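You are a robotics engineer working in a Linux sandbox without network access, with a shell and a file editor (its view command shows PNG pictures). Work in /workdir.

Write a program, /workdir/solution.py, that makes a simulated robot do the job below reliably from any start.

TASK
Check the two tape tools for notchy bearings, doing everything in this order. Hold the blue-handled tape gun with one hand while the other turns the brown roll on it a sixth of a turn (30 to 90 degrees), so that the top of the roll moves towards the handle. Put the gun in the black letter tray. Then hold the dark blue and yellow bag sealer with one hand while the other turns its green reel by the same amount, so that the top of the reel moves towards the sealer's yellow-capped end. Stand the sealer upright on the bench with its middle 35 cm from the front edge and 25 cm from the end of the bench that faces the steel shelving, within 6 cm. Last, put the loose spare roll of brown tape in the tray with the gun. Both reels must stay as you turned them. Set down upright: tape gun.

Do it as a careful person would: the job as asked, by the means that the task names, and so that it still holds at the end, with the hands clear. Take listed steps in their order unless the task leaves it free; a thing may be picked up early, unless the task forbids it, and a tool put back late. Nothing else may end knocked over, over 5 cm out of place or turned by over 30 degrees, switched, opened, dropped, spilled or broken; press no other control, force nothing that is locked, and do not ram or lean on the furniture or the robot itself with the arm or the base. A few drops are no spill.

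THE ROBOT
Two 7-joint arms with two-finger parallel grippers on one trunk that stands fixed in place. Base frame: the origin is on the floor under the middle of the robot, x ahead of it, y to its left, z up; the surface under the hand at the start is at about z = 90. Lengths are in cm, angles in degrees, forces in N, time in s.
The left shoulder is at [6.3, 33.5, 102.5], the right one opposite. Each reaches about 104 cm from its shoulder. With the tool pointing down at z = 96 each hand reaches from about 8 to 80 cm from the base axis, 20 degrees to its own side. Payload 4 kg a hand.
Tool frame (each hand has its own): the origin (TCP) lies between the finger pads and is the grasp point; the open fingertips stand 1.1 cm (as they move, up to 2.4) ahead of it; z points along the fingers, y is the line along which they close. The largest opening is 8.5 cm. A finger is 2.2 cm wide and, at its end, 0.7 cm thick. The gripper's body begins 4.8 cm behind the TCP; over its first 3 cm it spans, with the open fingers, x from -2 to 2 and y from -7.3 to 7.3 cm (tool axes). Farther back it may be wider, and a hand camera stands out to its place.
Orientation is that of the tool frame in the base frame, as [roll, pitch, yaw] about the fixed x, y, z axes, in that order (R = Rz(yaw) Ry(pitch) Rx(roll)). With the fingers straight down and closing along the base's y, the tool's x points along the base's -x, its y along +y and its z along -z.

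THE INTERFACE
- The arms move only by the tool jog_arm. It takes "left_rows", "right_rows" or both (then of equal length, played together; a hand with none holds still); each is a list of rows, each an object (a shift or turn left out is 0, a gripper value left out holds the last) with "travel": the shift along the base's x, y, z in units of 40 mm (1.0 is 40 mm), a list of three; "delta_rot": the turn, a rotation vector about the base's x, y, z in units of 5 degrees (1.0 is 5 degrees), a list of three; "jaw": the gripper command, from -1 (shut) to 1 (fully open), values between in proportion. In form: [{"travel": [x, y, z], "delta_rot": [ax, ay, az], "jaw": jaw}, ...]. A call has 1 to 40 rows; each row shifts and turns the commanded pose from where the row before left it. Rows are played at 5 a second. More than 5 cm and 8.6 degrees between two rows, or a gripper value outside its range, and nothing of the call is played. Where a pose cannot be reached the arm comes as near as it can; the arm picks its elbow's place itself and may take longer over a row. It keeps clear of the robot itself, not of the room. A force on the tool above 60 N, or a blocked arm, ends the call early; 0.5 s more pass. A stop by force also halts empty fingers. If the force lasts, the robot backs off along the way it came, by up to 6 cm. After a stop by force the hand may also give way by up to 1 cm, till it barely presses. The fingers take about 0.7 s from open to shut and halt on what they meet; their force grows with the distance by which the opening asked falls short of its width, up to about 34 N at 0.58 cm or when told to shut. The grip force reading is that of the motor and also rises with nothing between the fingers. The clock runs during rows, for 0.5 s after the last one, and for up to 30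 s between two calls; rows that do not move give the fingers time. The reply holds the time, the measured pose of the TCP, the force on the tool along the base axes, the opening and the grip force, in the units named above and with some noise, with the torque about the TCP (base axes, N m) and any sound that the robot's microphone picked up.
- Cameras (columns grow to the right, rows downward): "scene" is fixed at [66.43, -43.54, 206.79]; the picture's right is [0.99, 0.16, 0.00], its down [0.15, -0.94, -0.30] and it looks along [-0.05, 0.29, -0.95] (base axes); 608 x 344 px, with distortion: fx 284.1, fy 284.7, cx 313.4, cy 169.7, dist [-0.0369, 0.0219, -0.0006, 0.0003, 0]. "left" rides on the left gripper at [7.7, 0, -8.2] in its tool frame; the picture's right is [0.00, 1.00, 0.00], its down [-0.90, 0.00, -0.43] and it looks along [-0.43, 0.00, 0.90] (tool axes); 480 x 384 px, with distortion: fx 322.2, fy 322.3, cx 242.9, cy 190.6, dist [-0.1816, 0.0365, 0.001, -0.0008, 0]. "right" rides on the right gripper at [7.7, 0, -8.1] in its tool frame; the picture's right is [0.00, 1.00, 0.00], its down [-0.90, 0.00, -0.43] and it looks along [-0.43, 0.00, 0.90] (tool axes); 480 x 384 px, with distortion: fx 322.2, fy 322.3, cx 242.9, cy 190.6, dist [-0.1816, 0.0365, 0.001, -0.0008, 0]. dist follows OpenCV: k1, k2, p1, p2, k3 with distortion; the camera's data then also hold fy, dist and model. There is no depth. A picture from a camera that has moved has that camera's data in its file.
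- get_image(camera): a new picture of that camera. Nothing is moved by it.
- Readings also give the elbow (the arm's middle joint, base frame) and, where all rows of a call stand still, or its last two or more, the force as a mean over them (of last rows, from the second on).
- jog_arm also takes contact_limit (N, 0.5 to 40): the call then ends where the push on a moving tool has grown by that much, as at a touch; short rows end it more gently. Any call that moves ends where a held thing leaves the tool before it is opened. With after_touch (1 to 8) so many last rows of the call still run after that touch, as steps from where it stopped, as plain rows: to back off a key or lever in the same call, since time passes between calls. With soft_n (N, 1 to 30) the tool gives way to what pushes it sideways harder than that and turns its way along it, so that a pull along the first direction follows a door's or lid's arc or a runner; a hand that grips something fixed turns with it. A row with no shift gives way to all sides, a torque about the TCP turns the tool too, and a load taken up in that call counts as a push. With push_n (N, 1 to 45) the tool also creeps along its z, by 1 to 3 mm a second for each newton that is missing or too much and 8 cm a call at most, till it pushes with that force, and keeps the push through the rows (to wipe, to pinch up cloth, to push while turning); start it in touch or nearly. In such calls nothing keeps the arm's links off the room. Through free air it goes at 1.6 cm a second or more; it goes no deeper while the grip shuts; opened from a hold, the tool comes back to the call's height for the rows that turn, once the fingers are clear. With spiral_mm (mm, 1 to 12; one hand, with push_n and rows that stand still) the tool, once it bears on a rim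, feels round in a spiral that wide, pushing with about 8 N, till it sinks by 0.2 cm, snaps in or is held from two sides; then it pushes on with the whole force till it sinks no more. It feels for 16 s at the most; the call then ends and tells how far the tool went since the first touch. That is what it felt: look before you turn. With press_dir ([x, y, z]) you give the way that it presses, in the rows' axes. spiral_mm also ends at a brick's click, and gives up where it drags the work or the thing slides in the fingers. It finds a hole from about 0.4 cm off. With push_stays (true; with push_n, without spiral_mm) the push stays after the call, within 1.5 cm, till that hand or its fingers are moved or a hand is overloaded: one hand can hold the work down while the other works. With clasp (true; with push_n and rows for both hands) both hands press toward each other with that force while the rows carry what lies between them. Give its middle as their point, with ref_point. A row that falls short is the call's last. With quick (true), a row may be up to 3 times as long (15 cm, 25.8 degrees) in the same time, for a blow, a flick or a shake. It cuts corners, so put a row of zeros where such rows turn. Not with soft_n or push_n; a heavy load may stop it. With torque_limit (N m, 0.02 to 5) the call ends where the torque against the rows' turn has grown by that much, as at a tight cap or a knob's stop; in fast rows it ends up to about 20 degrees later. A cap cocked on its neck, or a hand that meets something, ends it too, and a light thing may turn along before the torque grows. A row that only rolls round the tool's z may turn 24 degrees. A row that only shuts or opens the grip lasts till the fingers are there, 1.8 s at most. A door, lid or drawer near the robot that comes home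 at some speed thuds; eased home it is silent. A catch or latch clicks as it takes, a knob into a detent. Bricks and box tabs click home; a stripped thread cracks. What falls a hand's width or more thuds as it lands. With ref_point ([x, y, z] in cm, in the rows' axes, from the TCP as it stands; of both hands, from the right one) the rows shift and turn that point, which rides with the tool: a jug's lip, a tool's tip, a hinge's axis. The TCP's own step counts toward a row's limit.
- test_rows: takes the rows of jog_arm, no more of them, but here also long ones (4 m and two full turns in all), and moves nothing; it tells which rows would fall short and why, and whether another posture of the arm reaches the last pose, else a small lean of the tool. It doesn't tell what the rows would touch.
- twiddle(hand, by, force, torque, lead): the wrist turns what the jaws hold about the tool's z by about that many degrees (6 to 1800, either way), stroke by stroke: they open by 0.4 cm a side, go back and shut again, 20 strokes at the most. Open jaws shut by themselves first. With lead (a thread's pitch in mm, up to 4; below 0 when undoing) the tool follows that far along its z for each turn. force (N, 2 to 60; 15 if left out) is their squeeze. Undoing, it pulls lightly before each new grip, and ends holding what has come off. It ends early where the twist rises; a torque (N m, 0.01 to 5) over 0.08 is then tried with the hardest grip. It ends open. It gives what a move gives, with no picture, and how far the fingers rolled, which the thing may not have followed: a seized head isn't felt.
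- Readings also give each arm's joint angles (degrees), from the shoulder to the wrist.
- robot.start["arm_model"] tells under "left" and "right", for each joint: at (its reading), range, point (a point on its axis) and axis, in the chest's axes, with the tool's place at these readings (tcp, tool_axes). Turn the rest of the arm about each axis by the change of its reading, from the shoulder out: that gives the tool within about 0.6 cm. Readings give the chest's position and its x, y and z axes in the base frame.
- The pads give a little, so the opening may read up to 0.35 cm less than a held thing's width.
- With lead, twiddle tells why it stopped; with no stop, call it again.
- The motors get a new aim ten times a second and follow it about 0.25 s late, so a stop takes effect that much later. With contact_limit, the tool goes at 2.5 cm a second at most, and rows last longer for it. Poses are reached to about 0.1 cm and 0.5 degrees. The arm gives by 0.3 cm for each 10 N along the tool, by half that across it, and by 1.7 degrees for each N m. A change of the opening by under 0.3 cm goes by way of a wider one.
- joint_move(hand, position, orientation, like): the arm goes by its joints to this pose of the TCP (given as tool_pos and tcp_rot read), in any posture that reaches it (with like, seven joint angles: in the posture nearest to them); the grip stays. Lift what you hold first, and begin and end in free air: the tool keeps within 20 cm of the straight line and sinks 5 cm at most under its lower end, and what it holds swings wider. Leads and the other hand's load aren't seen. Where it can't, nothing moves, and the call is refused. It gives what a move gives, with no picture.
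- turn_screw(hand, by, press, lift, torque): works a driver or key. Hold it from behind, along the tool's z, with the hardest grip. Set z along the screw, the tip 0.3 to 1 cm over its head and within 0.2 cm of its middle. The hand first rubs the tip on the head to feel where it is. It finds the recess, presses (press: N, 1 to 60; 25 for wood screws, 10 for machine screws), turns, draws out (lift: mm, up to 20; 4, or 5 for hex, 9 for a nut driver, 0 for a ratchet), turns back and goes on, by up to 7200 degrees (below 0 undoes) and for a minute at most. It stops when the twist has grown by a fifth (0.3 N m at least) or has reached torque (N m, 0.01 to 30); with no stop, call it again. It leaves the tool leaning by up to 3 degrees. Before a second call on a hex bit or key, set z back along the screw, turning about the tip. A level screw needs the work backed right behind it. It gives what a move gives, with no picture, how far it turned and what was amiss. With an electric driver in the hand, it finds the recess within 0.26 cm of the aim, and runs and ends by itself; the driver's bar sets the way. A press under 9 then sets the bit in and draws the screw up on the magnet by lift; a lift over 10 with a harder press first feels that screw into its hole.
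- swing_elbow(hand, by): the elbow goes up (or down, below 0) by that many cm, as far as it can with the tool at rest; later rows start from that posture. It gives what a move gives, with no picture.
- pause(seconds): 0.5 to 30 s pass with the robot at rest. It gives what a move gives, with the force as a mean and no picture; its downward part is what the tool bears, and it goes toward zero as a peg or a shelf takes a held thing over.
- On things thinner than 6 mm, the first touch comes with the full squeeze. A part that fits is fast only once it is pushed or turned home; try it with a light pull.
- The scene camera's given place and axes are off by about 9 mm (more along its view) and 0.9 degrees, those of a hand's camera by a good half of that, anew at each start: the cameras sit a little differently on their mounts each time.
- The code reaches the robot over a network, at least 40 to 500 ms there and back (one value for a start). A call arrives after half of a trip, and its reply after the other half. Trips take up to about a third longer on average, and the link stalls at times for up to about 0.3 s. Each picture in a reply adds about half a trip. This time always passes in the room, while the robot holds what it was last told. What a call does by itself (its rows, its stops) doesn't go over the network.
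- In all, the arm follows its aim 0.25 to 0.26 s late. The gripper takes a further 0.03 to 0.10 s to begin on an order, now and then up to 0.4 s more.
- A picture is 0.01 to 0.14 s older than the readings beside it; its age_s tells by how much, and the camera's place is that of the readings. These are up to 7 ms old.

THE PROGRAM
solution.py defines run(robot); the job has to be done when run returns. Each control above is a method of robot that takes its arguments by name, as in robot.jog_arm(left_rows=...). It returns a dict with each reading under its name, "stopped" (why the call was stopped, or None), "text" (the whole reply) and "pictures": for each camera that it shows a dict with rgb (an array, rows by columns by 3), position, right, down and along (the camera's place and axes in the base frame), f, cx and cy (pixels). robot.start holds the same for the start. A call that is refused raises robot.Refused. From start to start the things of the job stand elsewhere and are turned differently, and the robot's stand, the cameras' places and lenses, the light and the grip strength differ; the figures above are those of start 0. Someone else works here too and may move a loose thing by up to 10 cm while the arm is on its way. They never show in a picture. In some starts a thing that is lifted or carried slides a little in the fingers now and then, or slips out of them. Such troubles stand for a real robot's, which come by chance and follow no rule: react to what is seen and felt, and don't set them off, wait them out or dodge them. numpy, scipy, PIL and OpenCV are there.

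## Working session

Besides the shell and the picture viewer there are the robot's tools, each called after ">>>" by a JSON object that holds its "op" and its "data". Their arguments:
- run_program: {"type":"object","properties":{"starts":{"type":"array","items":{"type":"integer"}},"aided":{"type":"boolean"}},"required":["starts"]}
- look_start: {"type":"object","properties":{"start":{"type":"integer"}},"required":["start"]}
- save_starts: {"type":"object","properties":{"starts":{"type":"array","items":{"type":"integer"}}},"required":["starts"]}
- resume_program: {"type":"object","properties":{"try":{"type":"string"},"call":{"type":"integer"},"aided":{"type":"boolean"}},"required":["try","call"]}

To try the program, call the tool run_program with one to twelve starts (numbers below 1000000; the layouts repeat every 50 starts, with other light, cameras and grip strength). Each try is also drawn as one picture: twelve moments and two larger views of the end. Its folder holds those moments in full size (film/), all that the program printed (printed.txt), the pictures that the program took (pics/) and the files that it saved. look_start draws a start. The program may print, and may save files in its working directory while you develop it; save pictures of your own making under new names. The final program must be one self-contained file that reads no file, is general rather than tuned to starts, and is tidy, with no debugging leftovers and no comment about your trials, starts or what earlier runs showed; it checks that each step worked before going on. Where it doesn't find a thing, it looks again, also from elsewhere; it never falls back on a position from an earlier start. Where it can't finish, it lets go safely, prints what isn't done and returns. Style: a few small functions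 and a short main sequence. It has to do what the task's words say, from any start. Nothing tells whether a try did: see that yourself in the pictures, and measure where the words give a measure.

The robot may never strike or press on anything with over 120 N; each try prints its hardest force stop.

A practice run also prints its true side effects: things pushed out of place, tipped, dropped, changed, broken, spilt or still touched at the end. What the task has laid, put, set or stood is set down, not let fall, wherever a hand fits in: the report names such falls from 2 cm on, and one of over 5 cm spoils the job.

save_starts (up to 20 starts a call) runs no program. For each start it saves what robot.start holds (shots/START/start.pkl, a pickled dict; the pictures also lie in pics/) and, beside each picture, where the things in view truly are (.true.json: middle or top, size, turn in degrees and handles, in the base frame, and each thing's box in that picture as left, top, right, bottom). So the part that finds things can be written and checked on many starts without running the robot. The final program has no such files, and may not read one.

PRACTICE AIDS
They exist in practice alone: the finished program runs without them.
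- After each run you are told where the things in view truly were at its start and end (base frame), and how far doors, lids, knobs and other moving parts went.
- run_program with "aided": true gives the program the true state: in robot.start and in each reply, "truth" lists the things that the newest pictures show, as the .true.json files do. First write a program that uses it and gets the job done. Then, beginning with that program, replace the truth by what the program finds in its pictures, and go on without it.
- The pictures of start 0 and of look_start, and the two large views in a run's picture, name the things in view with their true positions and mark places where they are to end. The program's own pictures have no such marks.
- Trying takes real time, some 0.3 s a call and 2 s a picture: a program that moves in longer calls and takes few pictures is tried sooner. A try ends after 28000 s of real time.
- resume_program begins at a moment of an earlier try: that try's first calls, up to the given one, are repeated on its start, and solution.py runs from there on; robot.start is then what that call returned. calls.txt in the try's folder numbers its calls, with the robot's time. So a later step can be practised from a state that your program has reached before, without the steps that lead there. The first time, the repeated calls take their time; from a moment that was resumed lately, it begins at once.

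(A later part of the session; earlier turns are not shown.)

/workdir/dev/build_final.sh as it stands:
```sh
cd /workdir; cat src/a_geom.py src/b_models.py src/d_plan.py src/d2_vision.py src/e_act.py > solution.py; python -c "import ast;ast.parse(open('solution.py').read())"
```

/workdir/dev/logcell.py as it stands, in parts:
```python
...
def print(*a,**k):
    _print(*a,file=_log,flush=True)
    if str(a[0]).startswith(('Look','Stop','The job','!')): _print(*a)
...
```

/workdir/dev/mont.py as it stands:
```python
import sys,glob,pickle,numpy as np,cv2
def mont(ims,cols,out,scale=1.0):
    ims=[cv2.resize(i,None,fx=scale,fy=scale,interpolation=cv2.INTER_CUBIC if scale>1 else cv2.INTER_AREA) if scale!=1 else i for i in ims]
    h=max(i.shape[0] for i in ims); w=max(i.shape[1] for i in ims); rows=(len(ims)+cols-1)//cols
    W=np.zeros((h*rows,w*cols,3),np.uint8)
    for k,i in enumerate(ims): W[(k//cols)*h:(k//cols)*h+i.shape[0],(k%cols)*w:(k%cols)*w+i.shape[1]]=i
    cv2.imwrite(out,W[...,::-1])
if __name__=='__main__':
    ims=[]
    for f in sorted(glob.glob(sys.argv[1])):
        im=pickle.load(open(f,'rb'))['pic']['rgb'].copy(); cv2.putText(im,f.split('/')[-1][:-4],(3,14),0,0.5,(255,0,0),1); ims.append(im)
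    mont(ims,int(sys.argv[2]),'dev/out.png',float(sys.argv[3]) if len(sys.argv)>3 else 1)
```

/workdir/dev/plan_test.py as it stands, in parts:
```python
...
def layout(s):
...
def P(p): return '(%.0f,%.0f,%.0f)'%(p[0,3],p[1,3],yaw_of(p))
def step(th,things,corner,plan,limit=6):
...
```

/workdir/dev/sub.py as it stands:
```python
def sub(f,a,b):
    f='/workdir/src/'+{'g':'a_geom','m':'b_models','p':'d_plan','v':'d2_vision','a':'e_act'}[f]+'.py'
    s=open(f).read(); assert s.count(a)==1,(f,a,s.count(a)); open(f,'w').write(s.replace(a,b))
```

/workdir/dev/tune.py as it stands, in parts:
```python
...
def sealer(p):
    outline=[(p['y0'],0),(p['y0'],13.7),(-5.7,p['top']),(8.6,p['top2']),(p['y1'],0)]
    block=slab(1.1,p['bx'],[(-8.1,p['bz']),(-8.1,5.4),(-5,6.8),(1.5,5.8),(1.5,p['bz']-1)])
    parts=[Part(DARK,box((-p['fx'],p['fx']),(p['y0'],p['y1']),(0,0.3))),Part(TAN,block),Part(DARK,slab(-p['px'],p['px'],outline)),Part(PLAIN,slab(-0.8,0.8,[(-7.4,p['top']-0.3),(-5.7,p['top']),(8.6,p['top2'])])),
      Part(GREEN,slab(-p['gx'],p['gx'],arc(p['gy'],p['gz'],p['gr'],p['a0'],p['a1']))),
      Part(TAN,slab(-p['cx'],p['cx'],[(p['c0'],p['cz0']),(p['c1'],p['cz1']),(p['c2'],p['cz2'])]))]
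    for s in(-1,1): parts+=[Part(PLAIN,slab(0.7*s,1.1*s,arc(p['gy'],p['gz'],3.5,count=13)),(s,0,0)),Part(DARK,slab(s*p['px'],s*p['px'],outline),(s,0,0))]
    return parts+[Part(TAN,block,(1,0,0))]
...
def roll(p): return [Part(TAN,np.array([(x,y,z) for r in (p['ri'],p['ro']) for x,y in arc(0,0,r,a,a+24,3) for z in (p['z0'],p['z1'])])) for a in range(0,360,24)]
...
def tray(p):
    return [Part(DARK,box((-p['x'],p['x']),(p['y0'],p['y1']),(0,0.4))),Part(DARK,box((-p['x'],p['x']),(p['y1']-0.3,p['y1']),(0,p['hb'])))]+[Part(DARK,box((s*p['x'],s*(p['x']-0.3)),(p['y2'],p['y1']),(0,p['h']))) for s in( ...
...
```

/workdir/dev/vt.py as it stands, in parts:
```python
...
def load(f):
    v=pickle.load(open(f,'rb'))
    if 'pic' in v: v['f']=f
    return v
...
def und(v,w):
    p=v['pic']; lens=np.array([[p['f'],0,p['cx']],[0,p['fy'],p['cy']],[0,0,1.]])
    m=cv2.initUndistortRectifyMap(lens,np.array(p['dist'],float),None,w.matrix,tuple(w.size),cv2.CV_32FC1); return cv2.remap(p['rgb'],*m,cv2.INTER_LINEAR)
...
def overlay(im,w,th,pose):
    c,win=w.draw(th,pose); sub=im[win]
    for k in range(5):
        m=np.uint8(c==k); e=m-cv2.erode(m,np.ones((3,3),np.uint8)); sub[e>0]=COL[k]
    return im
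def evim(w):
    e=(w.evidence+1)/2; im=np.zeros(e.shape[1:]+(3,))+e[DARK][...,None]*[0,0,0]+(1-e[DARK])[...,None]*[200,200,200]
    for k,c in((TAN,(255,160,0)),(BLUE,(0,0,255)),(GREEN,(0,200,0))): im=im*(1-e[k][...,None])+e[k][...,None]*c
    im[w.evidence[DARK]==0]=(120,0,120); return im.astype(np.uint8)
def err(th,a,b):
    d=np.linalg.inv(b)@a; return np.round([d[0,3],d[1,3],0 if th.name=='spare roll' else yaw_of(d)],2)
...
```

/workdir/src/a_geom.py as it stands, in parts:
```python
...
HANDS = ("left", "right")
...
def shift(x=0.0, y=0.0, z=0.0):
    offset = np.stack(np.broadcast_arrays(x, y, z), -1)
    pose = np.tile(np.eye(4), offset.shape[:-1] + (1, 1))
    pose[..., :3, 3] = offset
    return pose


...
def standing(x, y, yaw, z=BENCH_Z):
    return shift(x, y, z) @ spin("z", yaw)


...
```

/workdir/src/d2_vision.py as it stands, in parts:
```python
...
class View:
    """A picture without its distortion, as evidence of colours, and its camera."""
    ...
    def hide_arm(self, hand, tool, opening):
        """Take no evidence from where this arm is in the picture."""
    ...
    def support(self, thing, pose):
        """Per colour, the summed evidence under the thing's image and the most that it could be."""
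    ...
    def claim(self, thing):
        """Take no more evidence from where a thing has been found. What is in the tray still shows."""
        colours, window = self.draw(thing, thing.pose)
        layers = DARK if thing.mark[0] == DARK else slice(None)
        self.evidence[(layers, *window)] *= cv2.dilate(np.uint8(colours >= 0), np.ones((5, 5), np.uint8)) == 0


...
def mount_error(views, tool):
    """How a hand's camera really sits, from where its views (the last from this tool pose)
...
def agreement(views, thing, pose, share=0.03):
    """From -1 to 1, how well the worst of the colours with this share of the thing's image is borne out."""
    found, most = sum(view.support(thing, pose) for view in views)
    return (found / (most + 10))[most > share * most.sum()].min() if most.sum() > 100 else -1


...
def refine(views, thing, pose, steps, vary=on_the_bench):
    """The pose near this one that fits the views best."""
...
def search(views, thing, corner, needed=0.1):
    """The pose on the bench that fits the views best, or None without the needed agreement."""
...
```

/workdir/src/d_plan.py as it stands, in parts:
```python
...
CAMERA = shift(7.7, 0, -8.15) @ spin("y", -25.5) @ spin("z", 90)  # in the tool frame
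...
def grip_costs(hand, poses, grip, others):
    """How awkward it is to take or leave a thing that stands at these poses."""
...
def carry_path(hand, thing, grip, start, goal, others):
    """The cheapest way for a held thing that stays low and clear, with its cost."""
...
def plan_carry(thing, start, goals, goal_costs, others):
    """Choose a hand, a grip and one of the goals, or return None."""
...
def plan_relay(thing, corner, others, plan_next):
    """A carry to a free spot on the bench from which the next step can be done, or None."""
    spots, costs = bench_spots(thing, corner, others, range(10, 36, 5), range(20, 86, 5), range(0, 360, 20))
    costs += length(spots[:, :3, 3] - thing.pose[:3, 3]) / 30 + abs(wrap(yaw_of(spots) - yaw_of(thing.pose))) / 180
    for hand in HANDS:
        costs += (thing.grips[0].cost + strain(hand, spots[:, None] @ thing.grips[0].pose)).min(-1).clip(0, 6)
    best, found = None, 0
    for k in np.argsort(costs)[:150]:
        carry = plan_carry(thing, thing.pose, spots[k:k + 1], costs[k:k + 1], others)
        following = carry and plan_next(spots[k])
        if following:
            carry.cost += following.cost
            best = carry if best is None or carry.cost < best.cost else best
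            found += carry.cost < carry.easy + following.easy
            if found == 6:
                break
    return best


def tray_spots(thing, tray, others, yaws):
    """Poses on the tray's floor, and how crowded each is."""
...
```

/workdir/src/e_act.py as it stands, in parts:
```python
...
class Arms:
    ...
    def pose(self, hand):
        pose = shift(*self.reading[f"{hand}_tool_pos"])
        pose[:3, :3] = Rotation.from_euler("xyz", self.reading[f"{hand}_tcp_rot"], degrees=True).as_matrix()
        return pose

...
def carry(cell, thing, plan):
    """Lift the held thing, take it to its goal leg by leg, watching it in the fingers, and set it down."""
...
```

```bash
cd /workdir; python /tmp/pm3.py '[12,46]' -v; cat > /tmp/d1.py <<'E'
exec(open('/workdir/dev/plan_test.py').read().split("def step(")[0])
for n,g,s in ((12,(81,7,-37),(70,-30,-135)),(46,(81,8,-39),(75,-30,105))):
    things,corner=layout(n); gun,sealer,roll,tray=things; gun.pose=standing(*g,90.4); sealer.pose=standing(*s); O=[sealer,gun,tray]; print([P(t.pose) for t in things],P(corner))
    sp,c=tray_spots(roll,tray,[gun,sealer],range(0,360,30)); print(len(sp))
    for h in HANDS:
        G=roll.grips[0]; cc=c[:,None]+G.cost+grip_costs(h,sp[:,None],G,O); k=np.argsort(cc,None)[:200:40]; print(h,[(P(sp[i//72]),i%72,round(cc.flat[i],1)) for i in k])
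        print(np.sort(G.cost+grip_costs(h,roll.pose,G,O))[:30:3].round(1))
    p=plan_carry(roll,roll.pose,sp,c,O); print(p.cost,p.hand,P(p.goal),grip_costs(p.hand,p.goal[None],p.grip,O),grip_costs(p.hand,roll.pose[None],p.grip,O),carry_path(p.hand,roll,p.grip,roll.pose,p.goal,O)[1])
E
python /tmp/d1.py
```

```text
12  Tr1 gr9(81,7,-37)h9 Tl1 sl5(50,-15,-140)h8 sr1(70,-30,-120)h2 rl11(55,10,80)h2 rr10(88,-0,23)h9
46  Tr2 gr9(81,8,-39)h9 Tl0 sr4(75,-30,105)h9 rr8(50,-15,20)h2 rl8(86,-3,81)h9
n 2 fails 0 high 2 relays 3 21s
['(81,7,-37)', '(70,-30,-135)', '(48,9,74)', '(83,4,173)'] (35,-55,-0)
156
left [('(86,-4,53)', np.int64(54), np.float64(3.8)), ('(87,-4,-67)', np.int64(58), np.float64(5.4)), ('(83,-4,-37)', np.int64(57), np.float64(6.1)), ('(86,-6,113)', np.int64(51), np.float64(9.5)), ('(85,-2,-67)', np.int64(34), np.float64(18.2))]
[0.  0.  0.  0.  0.  0.  0.9 1.  1.  1. ]
right [('(88,-0,-67)', np.int64(48), np.float64(5.6)), ('(83,-4,-157)', np.int64(49), np.float64(7.1)), ('(86,-4,173)', np.int64(50), np.float64(10.1)), ('(86,-2,53)', np.int64(57), np.float64(15.5)), ('(85,-2,83)', np.int64(31), np.float64(17.0))]
[0.  0.  0.  0.1 0.5 0.7 1.  1.  1.  1.1]
25.966948222680745 right (85,-2,83) [10.76630759] [0.] 12.074718534538786
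['(81,8,-39)', '(75,-30,105)', '(46,-7,8)', '(83,5,171)'] (40,-55,-0)
156
left [('(86,-1,81)', np.int64(53), np.float64(3.5)), ('(85,-1,-69)', np.int64(58), np.float64(4.3)), ('(87,-3,-9)', np.int64(56), np.float64(5.4)), ('(86,-5,-39)', np.int64(56), np.float64(9.5)), ('(87,-5,-39)', np.int64(56), np.float64(17.6))]
[0.  0.  0.  0.  0.2 0.7 1.  1.  1.  1. ]
right [('(88,0,21)', np.int64(57), np.float64(4.6)), ('(87,-5,-159)', np.int64(70), np.float64(6.5)), ('(83,-5,-9)', np.int64(66), np.float64(8.1)), ('(86,-1,-9)', np.int64(59), np.float64(12.6)), ('(86,-5,111)', np.int64(62), np.float64(14.5))]
[0.  0.  0.  0.  0.  0.2 1.  1.  1.  1. ]
24.845009654424075 right (86,-5,21) [11.21131843] [0.] 9.881547055762049
```

```bash
cd /workdir; python - <<'E'
exec(open('/workdir/dev/sub.py').read())
sub('p','''            carry.cost += following.cost
            best = carry if best is None or carry.cost < best.cost else best
            found += carry.cost < carry.easy + following.easy
''','''            found += carry.cost < carry.easy and following.cost < following.easy
            carry.cost += following.cost
            best = carry if best is None or carry.cost < best.cost else best
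''')
E
(OMP_NUM_THREADS=1 timeout 560 python dev/plan_mc.py 'range(0,50)' -v > /tmp/mc1.txt &) ; OMP_NUM_THREADS=1 timeout 560 python dev/plan_mc.py '[62,111,147]+list(range(250,300))' -v > /tmp/mc2.txt; sleep 10; tail -qn1 /tmp/mc1.txt /tmp/mc2.txt; grep -hE "FAIL|[a-zT][lr](1[7-9]|[2-9][0-9])|T[lr]([89]|1[0-9])" /tmp/mc1.txt /tmp/mc2.txt | cut -c1-200; sh dev/build_final.sh
```

```text
n 50 fails 0 high 48 relays 42 241s
n 53 fails 0 high 50 relays 45 330s
37  Tr5 gr22(70,-30,-20)h1 gr10(83,14,-34)h9 Tl1 sr5(80,-35,120)h9 rr8(55,-15,160)h2 rl7(88,4,146)h9
47  Tr6 gr21(65,-35,-120)h1 gl10(86,18,-142)h9 Tl1 sr3(80,-30,120)h2 rl14(89,28,58)h8
111  Tr0 gr7(87,-7,-70)h9 MOVED sealer(81,33,-160) sl19(55,25,180)h2 Tl0 sr5(75,-35,135)h9 rl5(79,1,-120)h9
147  Tr6 MOVED pe gun(78,-34,42) gr25(60,-20,-100)h1 gl13(86,18,-142)h18 Tl1 sr3(80,-30,120)h2 rl14(89,28,58)h8
287  Tr5 gr22(70,-30,-20)h1 gr10(83,14,-34)h9 Tl1 sr5(80,-35,120)h9 MOVED e roll(52,-24,174) rl7(88,4,176)h9
297  MOVED pe gun(80,-22,47) gr13(55,-5,20)h1 Tr1 gr18(55,-20,-160)h2 gl13(86,18,-142)h18 Tl1 sr3(80,-30,120)h2 rl14(89,28,58)h8
```

>>> {"op": "run_program", "data": {"starts": [72,73,74,75,76,77,87,97,114,117]}}

```text
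start 72: the program ran to its end; ended at 251 s after 162 calls; force stops 0; side effects: none; picture: runs/017_start72/film.png
truly, at the start (base frame, cm): tape gun middle [60.3, -18.3, 97.5], turned 0.0 degrees; tape gun reel middle [60.0, -10.0, 100.2], turned to 0.0 degrees (shut 0.0, open 360.0); card tray top [88.7, 1.7, 90.4], turned 1.0 degrees; bag neck sealer middle [62.4, 29.5, 97.7], turned -114.0 degrees; sealer tape reel middle [70.7, 25.7, 99.5], turned to -0.0 degrees (shut 0.0, open 360.0); packing bench end top [83.5, -33.5, 90.0], turned -90.0 degrees; parcel tape roll middle [47.2, -12.6, 92.4], turned 72.0 degrees; returns card tray middle [88.7, 1.7, 93.2], turned 1.0 degrees
truly, at the end (base frame, cm): tape gun middle [88.7, -2.1, 97.9], turned -39.0 degrees; tape gun reel middle [93.7, 4.6, 100.6], turned to 61.9 degrees (shut 0.0, open 360.0); card tray top [88.7, 1.7, 90.4], turned 1.0 degrees; bag neck sealer middle [46.5, 15.5, 97.7], turned -180.0 degrees; sealer tape reel middle [46.6, 6.4, 99.5], turned to -0.0 degrees (shut 0.0, open 360.0); packing bench end top [83.5, -33.5, 90.0], turned -90.0 degrees; parcel tape roll middle [47.2, -12.6, 92.4], turned 72.0 degrees; returns card tray middle [88.7, 1.7, 93.2], turned 1.0 degrees; sealer tape arm middle [46.5, 20.6, 97.2], turned to -0.0 degrees (shut 0.0, open 20.0)
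truly, parts that move: tape gun reel turns from 0 (shut) to 360 (open) degrees: 0 at the start, -0.4 to 61.9 on the way, 61.9 at the end; sealer tape reel turns from 0 (shut) to 360 (open) degrees: -0 at the start, -0 to -0 on the way, -0 at the end; tape gun roller turns from 0 (shut) to 360 (open) degrees: -0 at the start, -0 to -0 on the way, -0 at the end; sealer tape arm turns from 0 (shut) to 20 (open) degrees: -0 at the start, -0 to -0 on the way, -0 at the end
Stopping, since the bag sealer is not to be seen standing on the bench. Not done: turn the bag sealer's reel; stand the bag sealer in its place; put the spare roll in the tray.

start 73: the program ran to its end; ended at 434 s after 276 calls; force stops 0; side effects: none; picture: runs/017_start73/film.png
truly, at the start (base frame, cm): tape gun middle [60.3, -13.3, 97.5], turned 0.0 degrees; tape gun reel middle [60.0, -5.0, 100.2], turned to 0.0 degrees (shut 0.0, open 360.0); card tray top [87.0, 7.0, 90.4], turned -90.0 degrees; bag neck sealer middle [64.1, 35.8, 97.7], turned -117.0 degrees; sealer tape reel middle [72.2, 31.7, 99.5], turned to -0.0 degrees (shut 0.0, open 360.0); packing bench end top [83.5, -28.5, 90.0], turned -90.0 degrees; parcel tape roll middle [55.4, 8.4, 92.4], turned -147.0 degrees; returns card tray middle [87.0, 7.0, 93.2], turned -90.0 degrees
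truly, at the end (base frame, cm): tape gun middle [87.4, 3.5, 97.9], turned -71.0 degrees; tape gun reel middle [95.1, 6.6, 100.6], turned to 57.7 degrees (shut 0.0, open 360.0); card tray top [87.0, 7.0, 90.4], turned -90.0 degrees; bag neck sealer middle [73.9, -24.7, 97.7], turned 150.0 degrees; sealer tape reel middle [69.4, -32.6, 99.5], turned to 58.9 degrees (shut 0.0, open 360.0); packing bench end top [83.5, -28.5, 90.0], turned -90.0 degrees; parcel tape roll middle [78.7, 10.9, 92.8], turned -113.0 degrees; returns card tray middle [87.0, 7.0, 93.2], turned -90.0 degrees
truly, parts that move: tape gun reel turns from 0 (shut) to 360 (open) degrees: 0 at the start, -1.8 to 57.7 on the way, 57.7 at the end; sealer tape reel turns from 0 (shut) to 360 (open) degrees: -0 at the start, -2.1 to 60.8 on the way, 58.9 at the end; sealer tape arm turns from 0 (shut) to 20 (open) degrees: -0 at the start, -0 to -0 on the way, -0 at the end; tape gun roller turns from 0 (shut) to 360 (open) degrees: -2.5 at the start, -2.5 to -2.5 on the way, -2.5 at the end
The job is done.

start 74: the program ran to its end; ended at 437 s after 275 calls; force stops 0; side effects: none; picture: runs/017_start74/film.png
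truly, at the start (base frame, cm): tape gun middle [54.7, -22.0, 97.5], turned 12.0 degrees; tape gun reel middle [52.7, -14.0, 100.2], turned to 0.0 degrees (shut 0.0, open 360.0); card tray top [81.4, -3.3, 90.4], turned -7.0 degrees; bag neck sealer middle [70.9, 26.7, 97.7], turned 105.0 degrees; sealer tape reel middle [62.1, 24.4, 99.5], turned to -0.0 degrees (shut 0.0, open 360.0); packing bench end top [83.5, -38.5, 90.0], turned -90.0 degrees; parcel tape roll middle [46.5, 0.8, 92.4], turned 136.0 degrees; returns card tray middle [81.4, -3.3, 93.2], turned -7.0 degrees; tape gun roller middle [53.5, -16.2, 91.7], turned to -0.0 degrees (shut 0.0, open 360.0)
truly, at the end (base frame, cm): tape gun middle [76.6, -0.1, 97.9], turned -18.0 degrees; tape gun reel middle [78.9, 8.0, 100.6], turned to 56.9 degrees (shut 0.0, open 360.0); card tray top [81.4, -3.3, 90.4], turned -7.0 degrees; bag neck sealer middle [75.9, -34.3, 97.7], turned 120.0 degrees; sealer tape reel middle [68.0, -38.8, 99.5], turned to 57.5 degrees (shut 0.0, open 360.0); packing bench end top [83.5, -38.5, 90.0], turned -90.0 degrees; parcel tape roll middle [83.4, -7.3, 92.8], turned 145.0 degrees; returns card tray middle [81.4, -3.3, 93.2], turned -7.0 degrees
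truly, parts that move: tape gun reel turns from 0 (shut) to 360 (open) degrees: 0 at the start, -1.4 to 56.9 on the way, 56.9 at the end; sealer tape reel turns from 0 (shut) to 360 (open) degrees: -0 at the start, -1.5 to 60.3 on the way, 57.5 at the end; tape gun roller turns from 0 (shut) to 360 (open) degrees: -0 at the start, -2.8 to 24.4 on the way, 2.3 at the end; sealer tape arm turns from 0 (shut) to 20 (open) degrees: -0 at the start, -0 to -0 on the way, -0 at the end
The job is done.

start 75: the program ran to its end; ended at 447 s after 280 calls; force stops 0; side effects: none; picture: runs/017_start75/film.png
truly, at the start (base frame, cm): tape gun middle [57.8, -12.0, 97.5], turned -20.0 degrees; tape gun reel middle [60.4, -4.1, 100.2], turned to 0.0 degrees (shut 0.0, open 360.0); card tray top [79.4, 3.7, 90.4], turned 179.0 degrees; bag neck sealer middle [50.7, 19.5, 97.7], turned -107.0 degrees; sealer tape reel middle [59.4, 16.8, 99.5], turned to -0.0 degrees (shut 0.0, open 360.0); packing bench end top [78.5, -33.5, 90.0], turned -90.0 degrees; parcel tape roll middle [42.3, -11.0, 92.4], turned 2.0 degrees; returns card tray middle [79.4, 3.7, 93.2], turned 179.0 degrees; sealer tape arm middle [45.9, 21.0, 97.2], turned to -0.0 degrees (shut 0.0, open 20.0)
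truly, at the end (base frame, cm): tape gun middle [78.5, 8.3, 97.9], turned -41.0 degrees; tape gun reel middle [83.8, 14.7, 100.6], turned to 59.5 degrees (shut 0.0, open 360.0); card tray top [79.4, 3.7, 90.4], turned 179.0 degrees; bag neck sealer middle [70.4, -29.7, 97.7], turned 149.0 degrees; sealer tape reel middle [65.7, -37.5, 99.5], turned to 59.5 degrees (shut 0.0, open 360.0); packing bench end top [78.5, -33.5, 90.0], turned -90.0 degrees; parcel tape roll middle [79.2, -4.3, 92.8], turned -18.0 degrees; returns card tray middle [79.4, 3.7, 93.2], turned 179.0 degrees; sealer tape arm middle [73.0, -25.3, 97.2], turned to -0.0 degrees (shut 0.0, open 20.0)
truly, parts that move: tape gun reel turns from 0 (shut) to 360 (open) degrees: 0 at the start, -0.2 to 59.5 on the way, 59.5 at the end; sealer tape reel turns from 0 (shut) to 360 (open) degrees: -0 at the start, -2.2 to 60.2 on the way, 59.5 at the end; sealer tape arm turns from 0 (shut) to 20 (open) degrees: -0 at the start, -0 to -0 on the way, -0 at the end; spray bottle trigger turns from 0 (shut) to 20 (open) degrees: -0 at the start, -0 to -0 on the way, -0 at the end; tape gun roller turns from 0 (shut) to 360 (open) degrees: -0 at the start, -0 to -0 on the way, -0 at the end
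The job is done.

start 76: the program ran to its end; ended at 505 s after 323 calls; force stops 0; side effects: none; picture: runs/017_start76/film.png
truly, at the start (base frame, cm): tape gun middle [46.7, -19.5, 97.5], turned -15.0 degrees; tape gun reel middle [48.6, -11.4, 100.2], turned to 0.0 degrees (shut 0.0, open 360.0); card tray top [87.0, 2.0, 90.4], turned -90.0 degrees; bag neck sealer middle [63.2, 31.1, 97.7], turned -135.0 degrees; sealer tape reel middle [69.6, 24.6, 99.5], turned to -0.0 degrees (shut 0.0, open 360.0); packing bench end top [83.5, -33.5, 90.0], turned -90.0 degrees; parcel tape roll middle [46.5, 6.2, 92.4], turned -45.0 degrees; returns card tray middle [87.0, 2.0, 93.2], turned -90.0 degrees
truly, at the end (base frame, cm): tape gun middle [87.3, -1.7, 97.9], turned -70.0 degrees; tape gun reel middle [95.0, 1.5, 100.6], turned to 59.0 degrees (shut 0.0, open 360.0); card tray top [87.0, 2.0, 90.4], turned -90.0 degrees; bag neck sealer middle [73.9, -30.2, 97.7], turned 135.0 degrees; sealer tape reel middle [67.4, -36.7, 99.5], turned to 63.6 degrees (shut 0.0, open 360.0); packing bench end top [83.5, -33.5, 90.0], turned -90.0 degrees; parcel tape roll middle [79.1, 5.6, 92.8], turned -84.0 degrees; returns card tray middle [87.0, 2.0, 93.2], turned -90.0 degrees
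truly, parts that move: tape gun reel turns from 0 (shut) to 360 (open) degrees: 0 at the start, -0.3 to 59 on the way, 59 at the end; sealer tape reel turns from 0 (shut) to 360 (open) degrees: -0 at the start, -1.7 to 65.8 on the way, 63.6 at the end; tape gun roller turns from 0 (shut) to 360 (open) degrees: -0 at the start, -0 to -0 on the way, -0 at the end; sealer tape arm turns from 0 (shut) to 20 (open) degrees: -0 at the start, -0 to -0 on the way, -0 at the end
Looking again, since the bag sealer has slid down in the fingers.
The job is done.

start 77: the program ran to its end; ended at 552 s after 343 calls; force stops 0; side effects: none; picture: runs/017_start77/film.png
truly, at the start (base frame, cm): tape gun middle [57.4, -31.9, 97.5], turned -48.0 degrees; tape gun reel middle [63.3, -26.0, 100.2], turned to 0.0 degrees (shut 0.0, open 360.0); card tray top [84.0, 1.8, 90.4], turned 7.0 degrees; bag neck sealer middle [56.6, 16.5, 97.7], turned 136.0 degrees; sealer tape reel middle [50.3, 9.9, 99.5], turned to -0.0 degrees (shut 0.0, open 360.0); packing bench end top [83.5, -38.5, 90.0], turned -90.0 degrees; parcel tape roll middle [51.9, -8.4, 92.4], turned -70.0 degrees; returns card tray middle [84.0, 1.8, 93.2], turned 7.0 degrees; tape gun roller middle [61.8, -27.9, 91.7], turned to -0.0 degrees (shut 0.0, open 360.0)
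truly, at the end (base frame, cm): tape gun middle [83.5, -0.1, 97.9], turned -133.0 degrees; tape gun reel middle [89.7, -5.6, 100.6], turned to 57.6 degrees (shut 0.0, open 360.0); card tray top [84.0, 1.8, 90.4], turned 7.0 degrees; bag neck sealer middle [76.3, -34.4, 97.7], turned 135.0 degrees; sealer tape reel middle [69.9, -40.8, 99.5], turned to 58.4 degrees (shut 0.0, open 360.0); packing bench end top [83.5, -38.5, 90.0], turned -90.0 degrees; parcel tape roll middle [85.8, 10.4, 92.8], turned 59.0 degrees; returns card tray middle [84.0, 1.8, 93.2], turned 7.0 degrees
truly, parts that move: tape gun reel turns from 0 (shut) to 360 (open) degrees: 0 at the start, -0.4 to 57.6 on the way, 57.6 at the end; sealer tape reel turns from 0 (shut) to 360 (open) degrees: -0 at the start, -2.5 to 61.3 on the way, 58.4 at the end; tape gun roller turns from 0 (shut) to 360 (open) degrees: -0 at the start, -0 to 8.8 on the way, 8.7 at the end; sealer tape arm turns from 0 (shut) to 20 (open) degrees: -0 at the start, -0 to -0 on the way, -0 at the end
Looking again, since there is no free way for the spare roll.
The job is done.

start 87: the program ran to its end; ended at 579 s after 305 calls; force stops 0; side effects: none; picture: runs/017_start87/film.png
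truly, at the start (base frame, cm): tape gun middle [75.5, -27.3, 97.5], turned 51.0 degrees; tape gun reel middle [68.8, -22.4, 100.2], turned to 0.0 degrees (shut 0.0, open 360.0); card tray top [84.9, 11.8, 90.4], turned 176.0 degrees; bag neck sealer middle [63.0, 5.0, 97.7], turned -175.0 degrees; sealer tape reel middle [63.8, -4.0, 99.5], turned to -0.0 degrees (shut 0.0, open 360.0); packing bench end top [88.5, -38.5, 90.0], turned -90.0 degrees; parcel tape roll middle [49.6, -15.0, 92.4], turned 175.0 degrees; returns card tray middle [84.9, 11.8, 93.2], turned 176.0 degrees; sealer tape arm middle [62.6, 10.1, 97.2], turned to -0.0 degrees (shut 0.0, open 20.0)
truly, at the end (base frame, cm): tape gun middle [83.9, 14.2, 97.9], turned -44.0 degrees; tape gun reel middle [89.5, 20.4, 100.6], turned to 65.8 degrees (shut 0.0, open 360.0); card tray top [84.9, 11.8, 90.4], turned 176.0 degrees; bag neck sealer middle [79.6, -35.7, 97.7], turned 120.0 degrees; sealer tape reel middle [71.7, -40.3, 99.5], turned to 61.3 degrees (shut 0.0, open 360.0); packing bench end top [88.5, -38.5, 90.0], turned -90.0 degrees; parcel tape roll middle [87.7, 3.6, 92.8], turned -145.0 degrees; returns card tray middle [84.9, 11.8, 93.2], turned 176.0 degrees
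truly, parts that move: tape gun reel turns from 0 (shut) to 360 (open) degrees: 0 at the start, 0 to 65.9 on the way, 65.8 at the end; sealer tape reel turns from 0 (shut) to 360 (open) degrees: -0 at the start, -1.4 to 61.6 on the way, 61.3 at the end; sealer tape arm turns from 0 (shut) to 20 (open) degrees: -0 at the start, -0 to -0 on the way, -0 at the end; tape gun roller turns from 0 (shut) to 360 (open) degrees: -0 at the start, -0.3 to 23.1 on the way, 6.4 at the end
The job is done.

start 97: the program ran to its end; ended at 541 s after 304 calls; force stops 0; side effects: none; picture: runs/017_start97/film.png
truly, at the start (base frame, cm): tape gun middle [76.6, -26.3, 97.5], turned 41.0 degrees; tape gun reel middle [70.9, -20.2, 100.2], turned to 0.0 degrees (shut 0.0, open 360.0); card tray top [87.5, 20.2, 90.4], turned 178.0 degrees; bag neck sealer middle [65.6, 2.7, 97.7], turned 175.0 degrees; sealer tape reel middle [64.9, -6.3, 99.5], turned to -0.0 degrees (shut 0.0, open 360.0); packing bench end top [88.5, -33.5, 90.0], turned -90.0 degrees; parcel tape roll middle [52.7, 26.5, 92.4], turned -1.0 degrees; returns card tray middle [87.5, 20.2, 93.2], turned 178.0 degrees; sealer tape arm middle [66.0, 7.8, 97.2], turned to -0.0 degrees (shut 0.0, open 20.0)
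truly, at the end (base frame, cm): tape gun middle [86.5, 18.2, 97.9], turned -142.0 degrees; tape gun reel middle [91.9, 11.9, 100.6], turned to 59.2 degrees (shut 0.0, open 360.0); card tray top [87.5, 20.2, 90.4], turned 178.0 degrees; bag neck sealer middle [80.4, -30.6, 97.7], turned 120.0 degrees; sealer tape reel middle [72.5, -35.1, 99.5], turned to 59.6 degrees (shut 0.0, open 360.0); parcel tape roll middle [89.3, 28.6, 92.8], turned 61.0 degrees; returns card tray middle [87.5, 20.2, 93.2], turned 178.0 degrees
truly, parts that move: tape gun reel turns from 0 (shut) to 360 (open) degrees: 0 at the start, 0 to 59.2 on the way, 59.2 at the end; sealer tape reel turns from 0 (shut) to 360 (open) degrees: -0 at the start, -2.8 to 59.6 on the way, 59.6 at the end; sealer tape arm turns from 0 (shut) to 20 (open) degrees: -0 at the start, -0 to -0 on the way, -0 at the end; tape gun roller turns from 0 (shut) to 360 (open) degrees: -0 at the start, -1.5 to 247.8 on the way, 229.1 at the end; spray bottle trigger turns from 0 (shut) to 20 (open) degrees: -0 at the start, -0 to -0 on the way, -0 at the end
Looking again, since the left hand did not arrive: out of reach.
The job is done.

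start 114: the program ran to its end; ended at 469 s after 279 calls; force stops 0; side effects: none; picture: runs/017_start114/film.png
truly, at the start (base frame, cm): tape gun middle [54.5, -19.1, 97.5], turned -11.0 degrees; tape gun reel middle [55.8, -10.9, 100.2], turned to 0.0 degrees (shut 0.0, open 360.0); card tray top [75.7, 9.2, 90.4], turned -179.0 degrees; bag neck sealer middle [49.6, 29.5, 97.7], turned -136.0 degrees; sealer tape reel middle [55.9, 23.0, 99.5], turned to -0.0 degrees (shut 0.0, open 360.0); packing bench end top [78.5, -28.5, 90.0], turned -90.0 degrees; parcel tape roll middle [42.6, 7.5, 92.4], turned 133.0 degrees; returns card tray middle [75.7, 9.2, 93.2], turned -179.0 degrees; sealer tape arm middle [46.0, 33.2, 97.2], turned to -0.0 degrees (shut 0.0, open 20.0)
truly, at the end (base frame, cm): tape gun middle [72.4, 11.8, 97.9], turned -19.0 degrees; tape gun reel middle [74.8, 19.8, 100.6], turned to 62.2 degrees (shut 0.0, open 360.0); card tray top [75.7, 9.2, 90.4], turned -179.0 degrees; bag neck sealer middle [67.2, -24.0, 97.7], turned -135.0 degrees; sealer tape reel middle [73.6, -30.5, 99.5], turned to 60.4 degrees (shut 0.0, open 360.0); packing bench end top [78.5, -28.5, 90.0], turned -90.0 degrees; parcel tape roll middle [80.0, 3.2, 92.8], turned -154.0 degrees; returns card tray middle [75.7, 9.2, 93.2], turned -179.0 degrees; sealer tape arm middle [63.6, -20.4, 97.2], turned to -0.0 degrees (shut 0.0, open 20.0)
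truly, parts that move: tape gun reel turns from 0 (shut) to 360 (open) degrees: 0 at the start, -0.3 to 62.2 on the way, 62.2 at the end; sealer tape reel turns from 0 (shut) to 360 (open) degrees: -0 at the start, -0 to 61 on the way, 60.4 at the end; sealer tape arm turns from 0 (shut) to 20 (open) degrees: -0 at the start, -0 to -0 on the way, -0 at the end; spray bottle trigger turns from 0 (shut) to 20 (open) degrees: -0 at the start, -0 to -0 on the way, -0 at the end; tape gun roller turns from 0 (shut) to 360 (open) degrees: -0 at the start, -5.6 to -0 on the way, -5.6 at the end
Looking again, since the spare roll has slid down in the fingers.
The job is done.

start 117: the program ran to its end; ended at 502 s after 321 calls; force stops 0; side effects: none; picture: runs/017_start117/film.png
truly, at the start (base frame, cm): tape gun middle [50.3, -13.6, 97.5], turned -31.0 degrees; tape gun reel middle [54.3, -6.3, 100.2], turned to 0.0 degrees (shut 0.0, open 360.0); card tray top [87.0, 7.0, 90.4], turned -90.0 degrees; bag neck sealer middle [64.1, 33.2, 97.7], turned -173.0 degrees; sealer tape reel middle [65.2, 24.2, 99.5], turned to -0.0 degrees (shut 0.0, open 360.0); packing bench end top [83.5, -28.5, 90.0], turned -90.0 degrees; parcel tape roll middle [45.1, 16.9, 92.4], turned -95.0 degrees; returns card tray middle [87.0, 7.0, 93.2], turned -90.0 degrees
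truly, at the end (base frame, cm): tape gun middle [87.5, 2.5, 97.9], turned -71.0 degrees; tape gun reel middle [95.2, 5.6, 100.6], turned to 61.2 degrees (shut 0.0, open 360.0); card tray top [87.0, 7.0, 90.4], turned -90.0 degrees; bag neck sealer middle [75.2, -24.1, 97.7], turned -104.0 degrees; sealer tape reel middle [84.0, -26.3, 99.5], turned to 61.0 degrees (shut 0.0, open 360.0); packing bench end top [83.5, -28.5, 90.0], turned -90.0 degrees; parcel tape roll middle [78.9, 9.9, 92.8], turned -101.0 degrees; returns card tray middle [87.0, 7.0, 93.2], turned -90.0 degrees
truly, parts that move: tape gun reel turns from 0 (shut) to 360 (open) degrees: 0 at the start, -0.2 to 61.2 on the way, 61.2 at the end; sealer tape reel turns from 0 (shut) to 360 (open) degrees: -0 at the start, -1.3 to 63.3 on the way, 61 at the end; tape gun roller turns from 0 (shut) to 360 (open) degrees: -0 at the start, -3.9 to -0 on the way, -3.9 at the end; sealer tape arm turns from 0 (shut) to 20 (open) degrees: -0 at the start, -0 to -0 on the way, -0 at the end; spray bottle trigger turns from 0 (shut) to 20 (open) degrees: -0 at the start, -0 to -0 on the way, -0 at the end
Looking again, since the bag sealer has slid down in the fingers.
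Looking again, since the spare roll has been moved.
The job is done.
```

```bash
cd /workdir; ls runs/017_start72 runs/017_start72/pics | tail -32 | tr '\n' ' '; cat dev/vt.py; python -c "
import json,glob;f=sorted(glob.glob('runs/017_start72/pics/*.json'))[-1];print(f,open(f).read()[:900])"
```

```text
151_left.json 151_left.png 154_left.json 154_left.png 157_left.json 157_left.png 160_left.json 160_left.png 173_left.json 173_left.png 174_right.json 174_right.png 175_scene.json 175_scene.png 178_left.json 178_left.png 179_right.json 179_right.png 180_scene.json 180_scene.png 183_left.json 183_left.png 184_right.json 184_right.png 185_scene.json 185_scene.png 188_left.json 188_left.png 189_right.json 189_right.png 190_scene.json 190_scene.png import sys,glob,pickle,time
exec(''.join(open(f'/workdir/src/{n}.py').read() for n in ['a_geom','b_models','d_plan','d2_vision']))
sys.path.insert(0,'/workdir/dev')
from mont import mont
NAMES={'tape gun':'tape gun','bag sealer':'bag neck sealer','spare roll':'parcel tape roll','letter tray':'returns card tray'}
def load(f):
    v=pickle.load(open(f,'rb'))
    if 'pic' in v: v['f']=f
    return v
def toolpose(r,h):
    p=shift(*r[h+'_tool_pos']); p[:3,:3]=Rotation.from_euler('xyz',r[h+'_tcp_rot'],degrees=True).as_matrix(); return p
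_M={}
def mount(f,cam):
    import os,re
    d=os.path.dirname(f)
    if cam=='scene': return np.eye(4)
    if (d,cam) not in _M:
        vs=[load(g) for g in sorted(glob.glob(d+f'/v*_{cam}_survey.pkl'))]
        n=int(re.search(r'start(\d+)',d).group(1)); ws=[]
        if os.path.exists(d+f'/start_{cam}.pkl'): ws=[View(load(d+f'/start_{cam}.pkl'))]
        elif n<50: ws=[View(load(f'/workdir/shots/{n}/start.pkl')['pictures'][cam])]
        _M[d,cam]=mount_error(ws+[View(vs[0]['pic'])],toolpose(vs[0]['last'],cam))
    return _M[d,cam]
def mkview(v,M=None):
    w=View(v['pic'],M if M is not None else v['pic']['mount'] if 'mount' in v['pic'] else mount(v['f'],v['cam']))
    for h in HANDS: w.hide_arm(h,toolpose(v['last'],h),v['last'][h+'_gripper_width'])
    return w
def truepose(v,th):
    t=v['truth'][NAMES[th.name]]; return standing(t['centre'][0],t['centre'][1],t['yaw'],t['foot_top_z'][0])
def things(): return [letter_tray(),bag_sealer(),tape_gun(),spare_roll()]
def und(v,w):
    p=v['pic']; lens=np.array([[p['f'],0,p['cx']],[0,p['fy'],p['cy']],[0,0,1.]])
    m=cv2.initUndistortRectifyMap(lens,np.array(p['dist'],float),None,w.matrix,tuple(w.size),cv2.CV_32FC1); return cv2.remap(p['rgb'],*m,cv2.INTER_LINEAR)
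COL=np.array([(255,255,255),(255,0,255),(0,255,255),(255,0,0),(255,255,0)],np.uint8)
def overlay(im,w,th,pose):
    c,win=w.draw(th,pose); sub=im[win]
    for k in range(5):
        m=np.uint8(c==k); e=m-cv2.erode(m,np.ones((3,3),np.uint8)); sub[e>0]=COL[k]
    return im
def evim(w):
    e=(w.evidence+1)/2; im=np.zeros(e.shape[1:]+(3,))+e[DARK][...,None]*[0,0,0]+(1-e[DARK])[...,None]*[200,200,200]
    for k,c in((TAN,(255,160,0)),(BLUE,(0,0,255)),(GREEN,(0,200,0))): im=im*(1-e[k][...,None])+e[k][...,None]*c
    im[w.evidence[DARK]==0]=(120,0,120); return im.astype(np.uint8)
def err(th,a,b):
    d=np.linalg.inv(b)@a; return np.round([d[0,3],d[1,3],0 if th.name=='spare roll' else yaw_of(d)],2)
if __name__=='__main__':
    ims=[]
    for f in sum([sorted(glob.glob(a)) for a in sys.argv[3:]],[]):
        v=load(f); w=mkview(v); im=und(v,w)
        for th in things():
            if NAMES[th.name] in v['truth']: overlay(im,w,th,truepose(v,th))
        cv2.putText(im,f.split('/')[-1][:-4],(3,18),0,0.6,(255,0,0),2); ims+=[im,evim(w)]
    mont(ims,int(sys.argv[1]),'/workdir/dev/out.png',float(sys.argv[2]))
runs/017_start72/pics/190_scene.json {"position": [72.34, -24.34, 209.19], "right": [0.901, 0.4337, 0.0], "down": [0.4281, -0.8893, -0.161], "along": [-0.0698, 0.1451, -0.987], "f": 265.9, "cx": 313.4, "cy": 169.7, "fy": 266.5, "dist": [-0.0369, 0.0219, -0.0006, 0.0003, 0], "model": "radial", "age_s": 0.086}
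```

```bash
cd /workdir; cat > dev/pv.py <<'E'
# replay views from a run's pics/ folder (no pickles)
exec(open('/workdir/dev/vt.py').read().split("if __name__")[0])
import json,os
from PIL import Image
def pic(f):
    p=json.load(open(f[:-4]+'.json')); p['rgb']=np.array(Image.open(f).convert('RGB')); return p
def toolof(p):
    c=shift(*p['position']); c[:3,:3]=Rotation.from_matrix(np.column_stack([p[a] for a in('right','down','along')])).as_matrix(); return c@np.linalg.inv(CAMERA)
def mounts(d):
    M={'scene':np.eye(4)}
    for h in HANDS:
        fs=[f for f in sorted(glob.glob(d+f'/pics/*_{h}.png')) if not os.path.basename(f).startswith('000')][:3]
        ps=[pic(f) for f in fs]; M[h]=mount_error([View(p) for p in ps],toolof(ps[-1]))
    return M
def surveyviews(d,n,M):
    "n: number of the left picture"
    ps={c:pic(d+f'/pics/{n+i:03d}_{c}.png') for i,c in enumerate((*HANDS,'scene'))}; out=[]
    for c,p in ps.items():
        w=View(p,M[c]); w.p=p
        for h in HANDS: w.hide_arm(h,toolof(ps[h]),8.5)
        out.append(w)
    return out
E
cat > /tmp/d2.py <<'E'
exec(open('/workdir/dev/pv.py').read())
d='runs/017_start72'; M=mounts(d); tray,se,gun,roll=things(); tray.pose=standing(88.7,1.7,1); p=standing(46.5,15.5,180); corner=standing(40,-55,0)
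V=[]; ims=[]
for n in (173,178,183,188):
    W=surveyviews(d,n,M); V+=W
    for w in W:
        w.claim(tray); s=w.support(se,p); print(n,(s[0]/(s[1]+10)).round(2)[[1,3,4]],s[1][[1,3,4]])
        if n==173: ims+=[overlay(und({'pic':w.p},w),w,se,p),evim(w)]
    q=refine(V,se,p,[1.5,.5]); print(err(se,q,p),agreement(V,se,q),search(V,se,corner) is not None)
mont(ims,2,'/workdir/dev/out.png',1.0)
E
python /tmp/d2.py
```

```text
173 [0.81 0.   0.54] [1051.    0. 4576.]
173 [ 0.   -0.28  0.56] [  0.  24. 612.]
173 [-0.81 -0.87 -0.41] [ 44.  68. 608.]
[-0.12  0.07  0.31] 0.46861086484252973 False
178 [0.87 0.   0.63] [ 665.    0. 3995.]
178 [0. 0. 0.] [0. 0. 0.]
178 [-0.81 -0.87 -0.4 ] [ 44.  68. 608.]
[-0.01  0.16  0.18] 0.4804759372070785 False
183 [0.66 0.44 0.47] [ 581.  556. 3954.]
183 [-0.39 -0.05  0.29] [  54.   57. 1923.]
183 [-0.81 -0.87 -0.4 ] [ 44.  68. 608.]
[-0.06 -0.04  0.07] 0.06177325656796955 False
188 [0.   0.   0.91] [   0.    0. 4010.]
188 [0. 0. 0.] [0. 0. 0.]
188 [-0.81 -0.87 -0.4 ] [ 44.  68. 608.]
[-0.07  0.    0.48] -0.0019392117776505934 False
```

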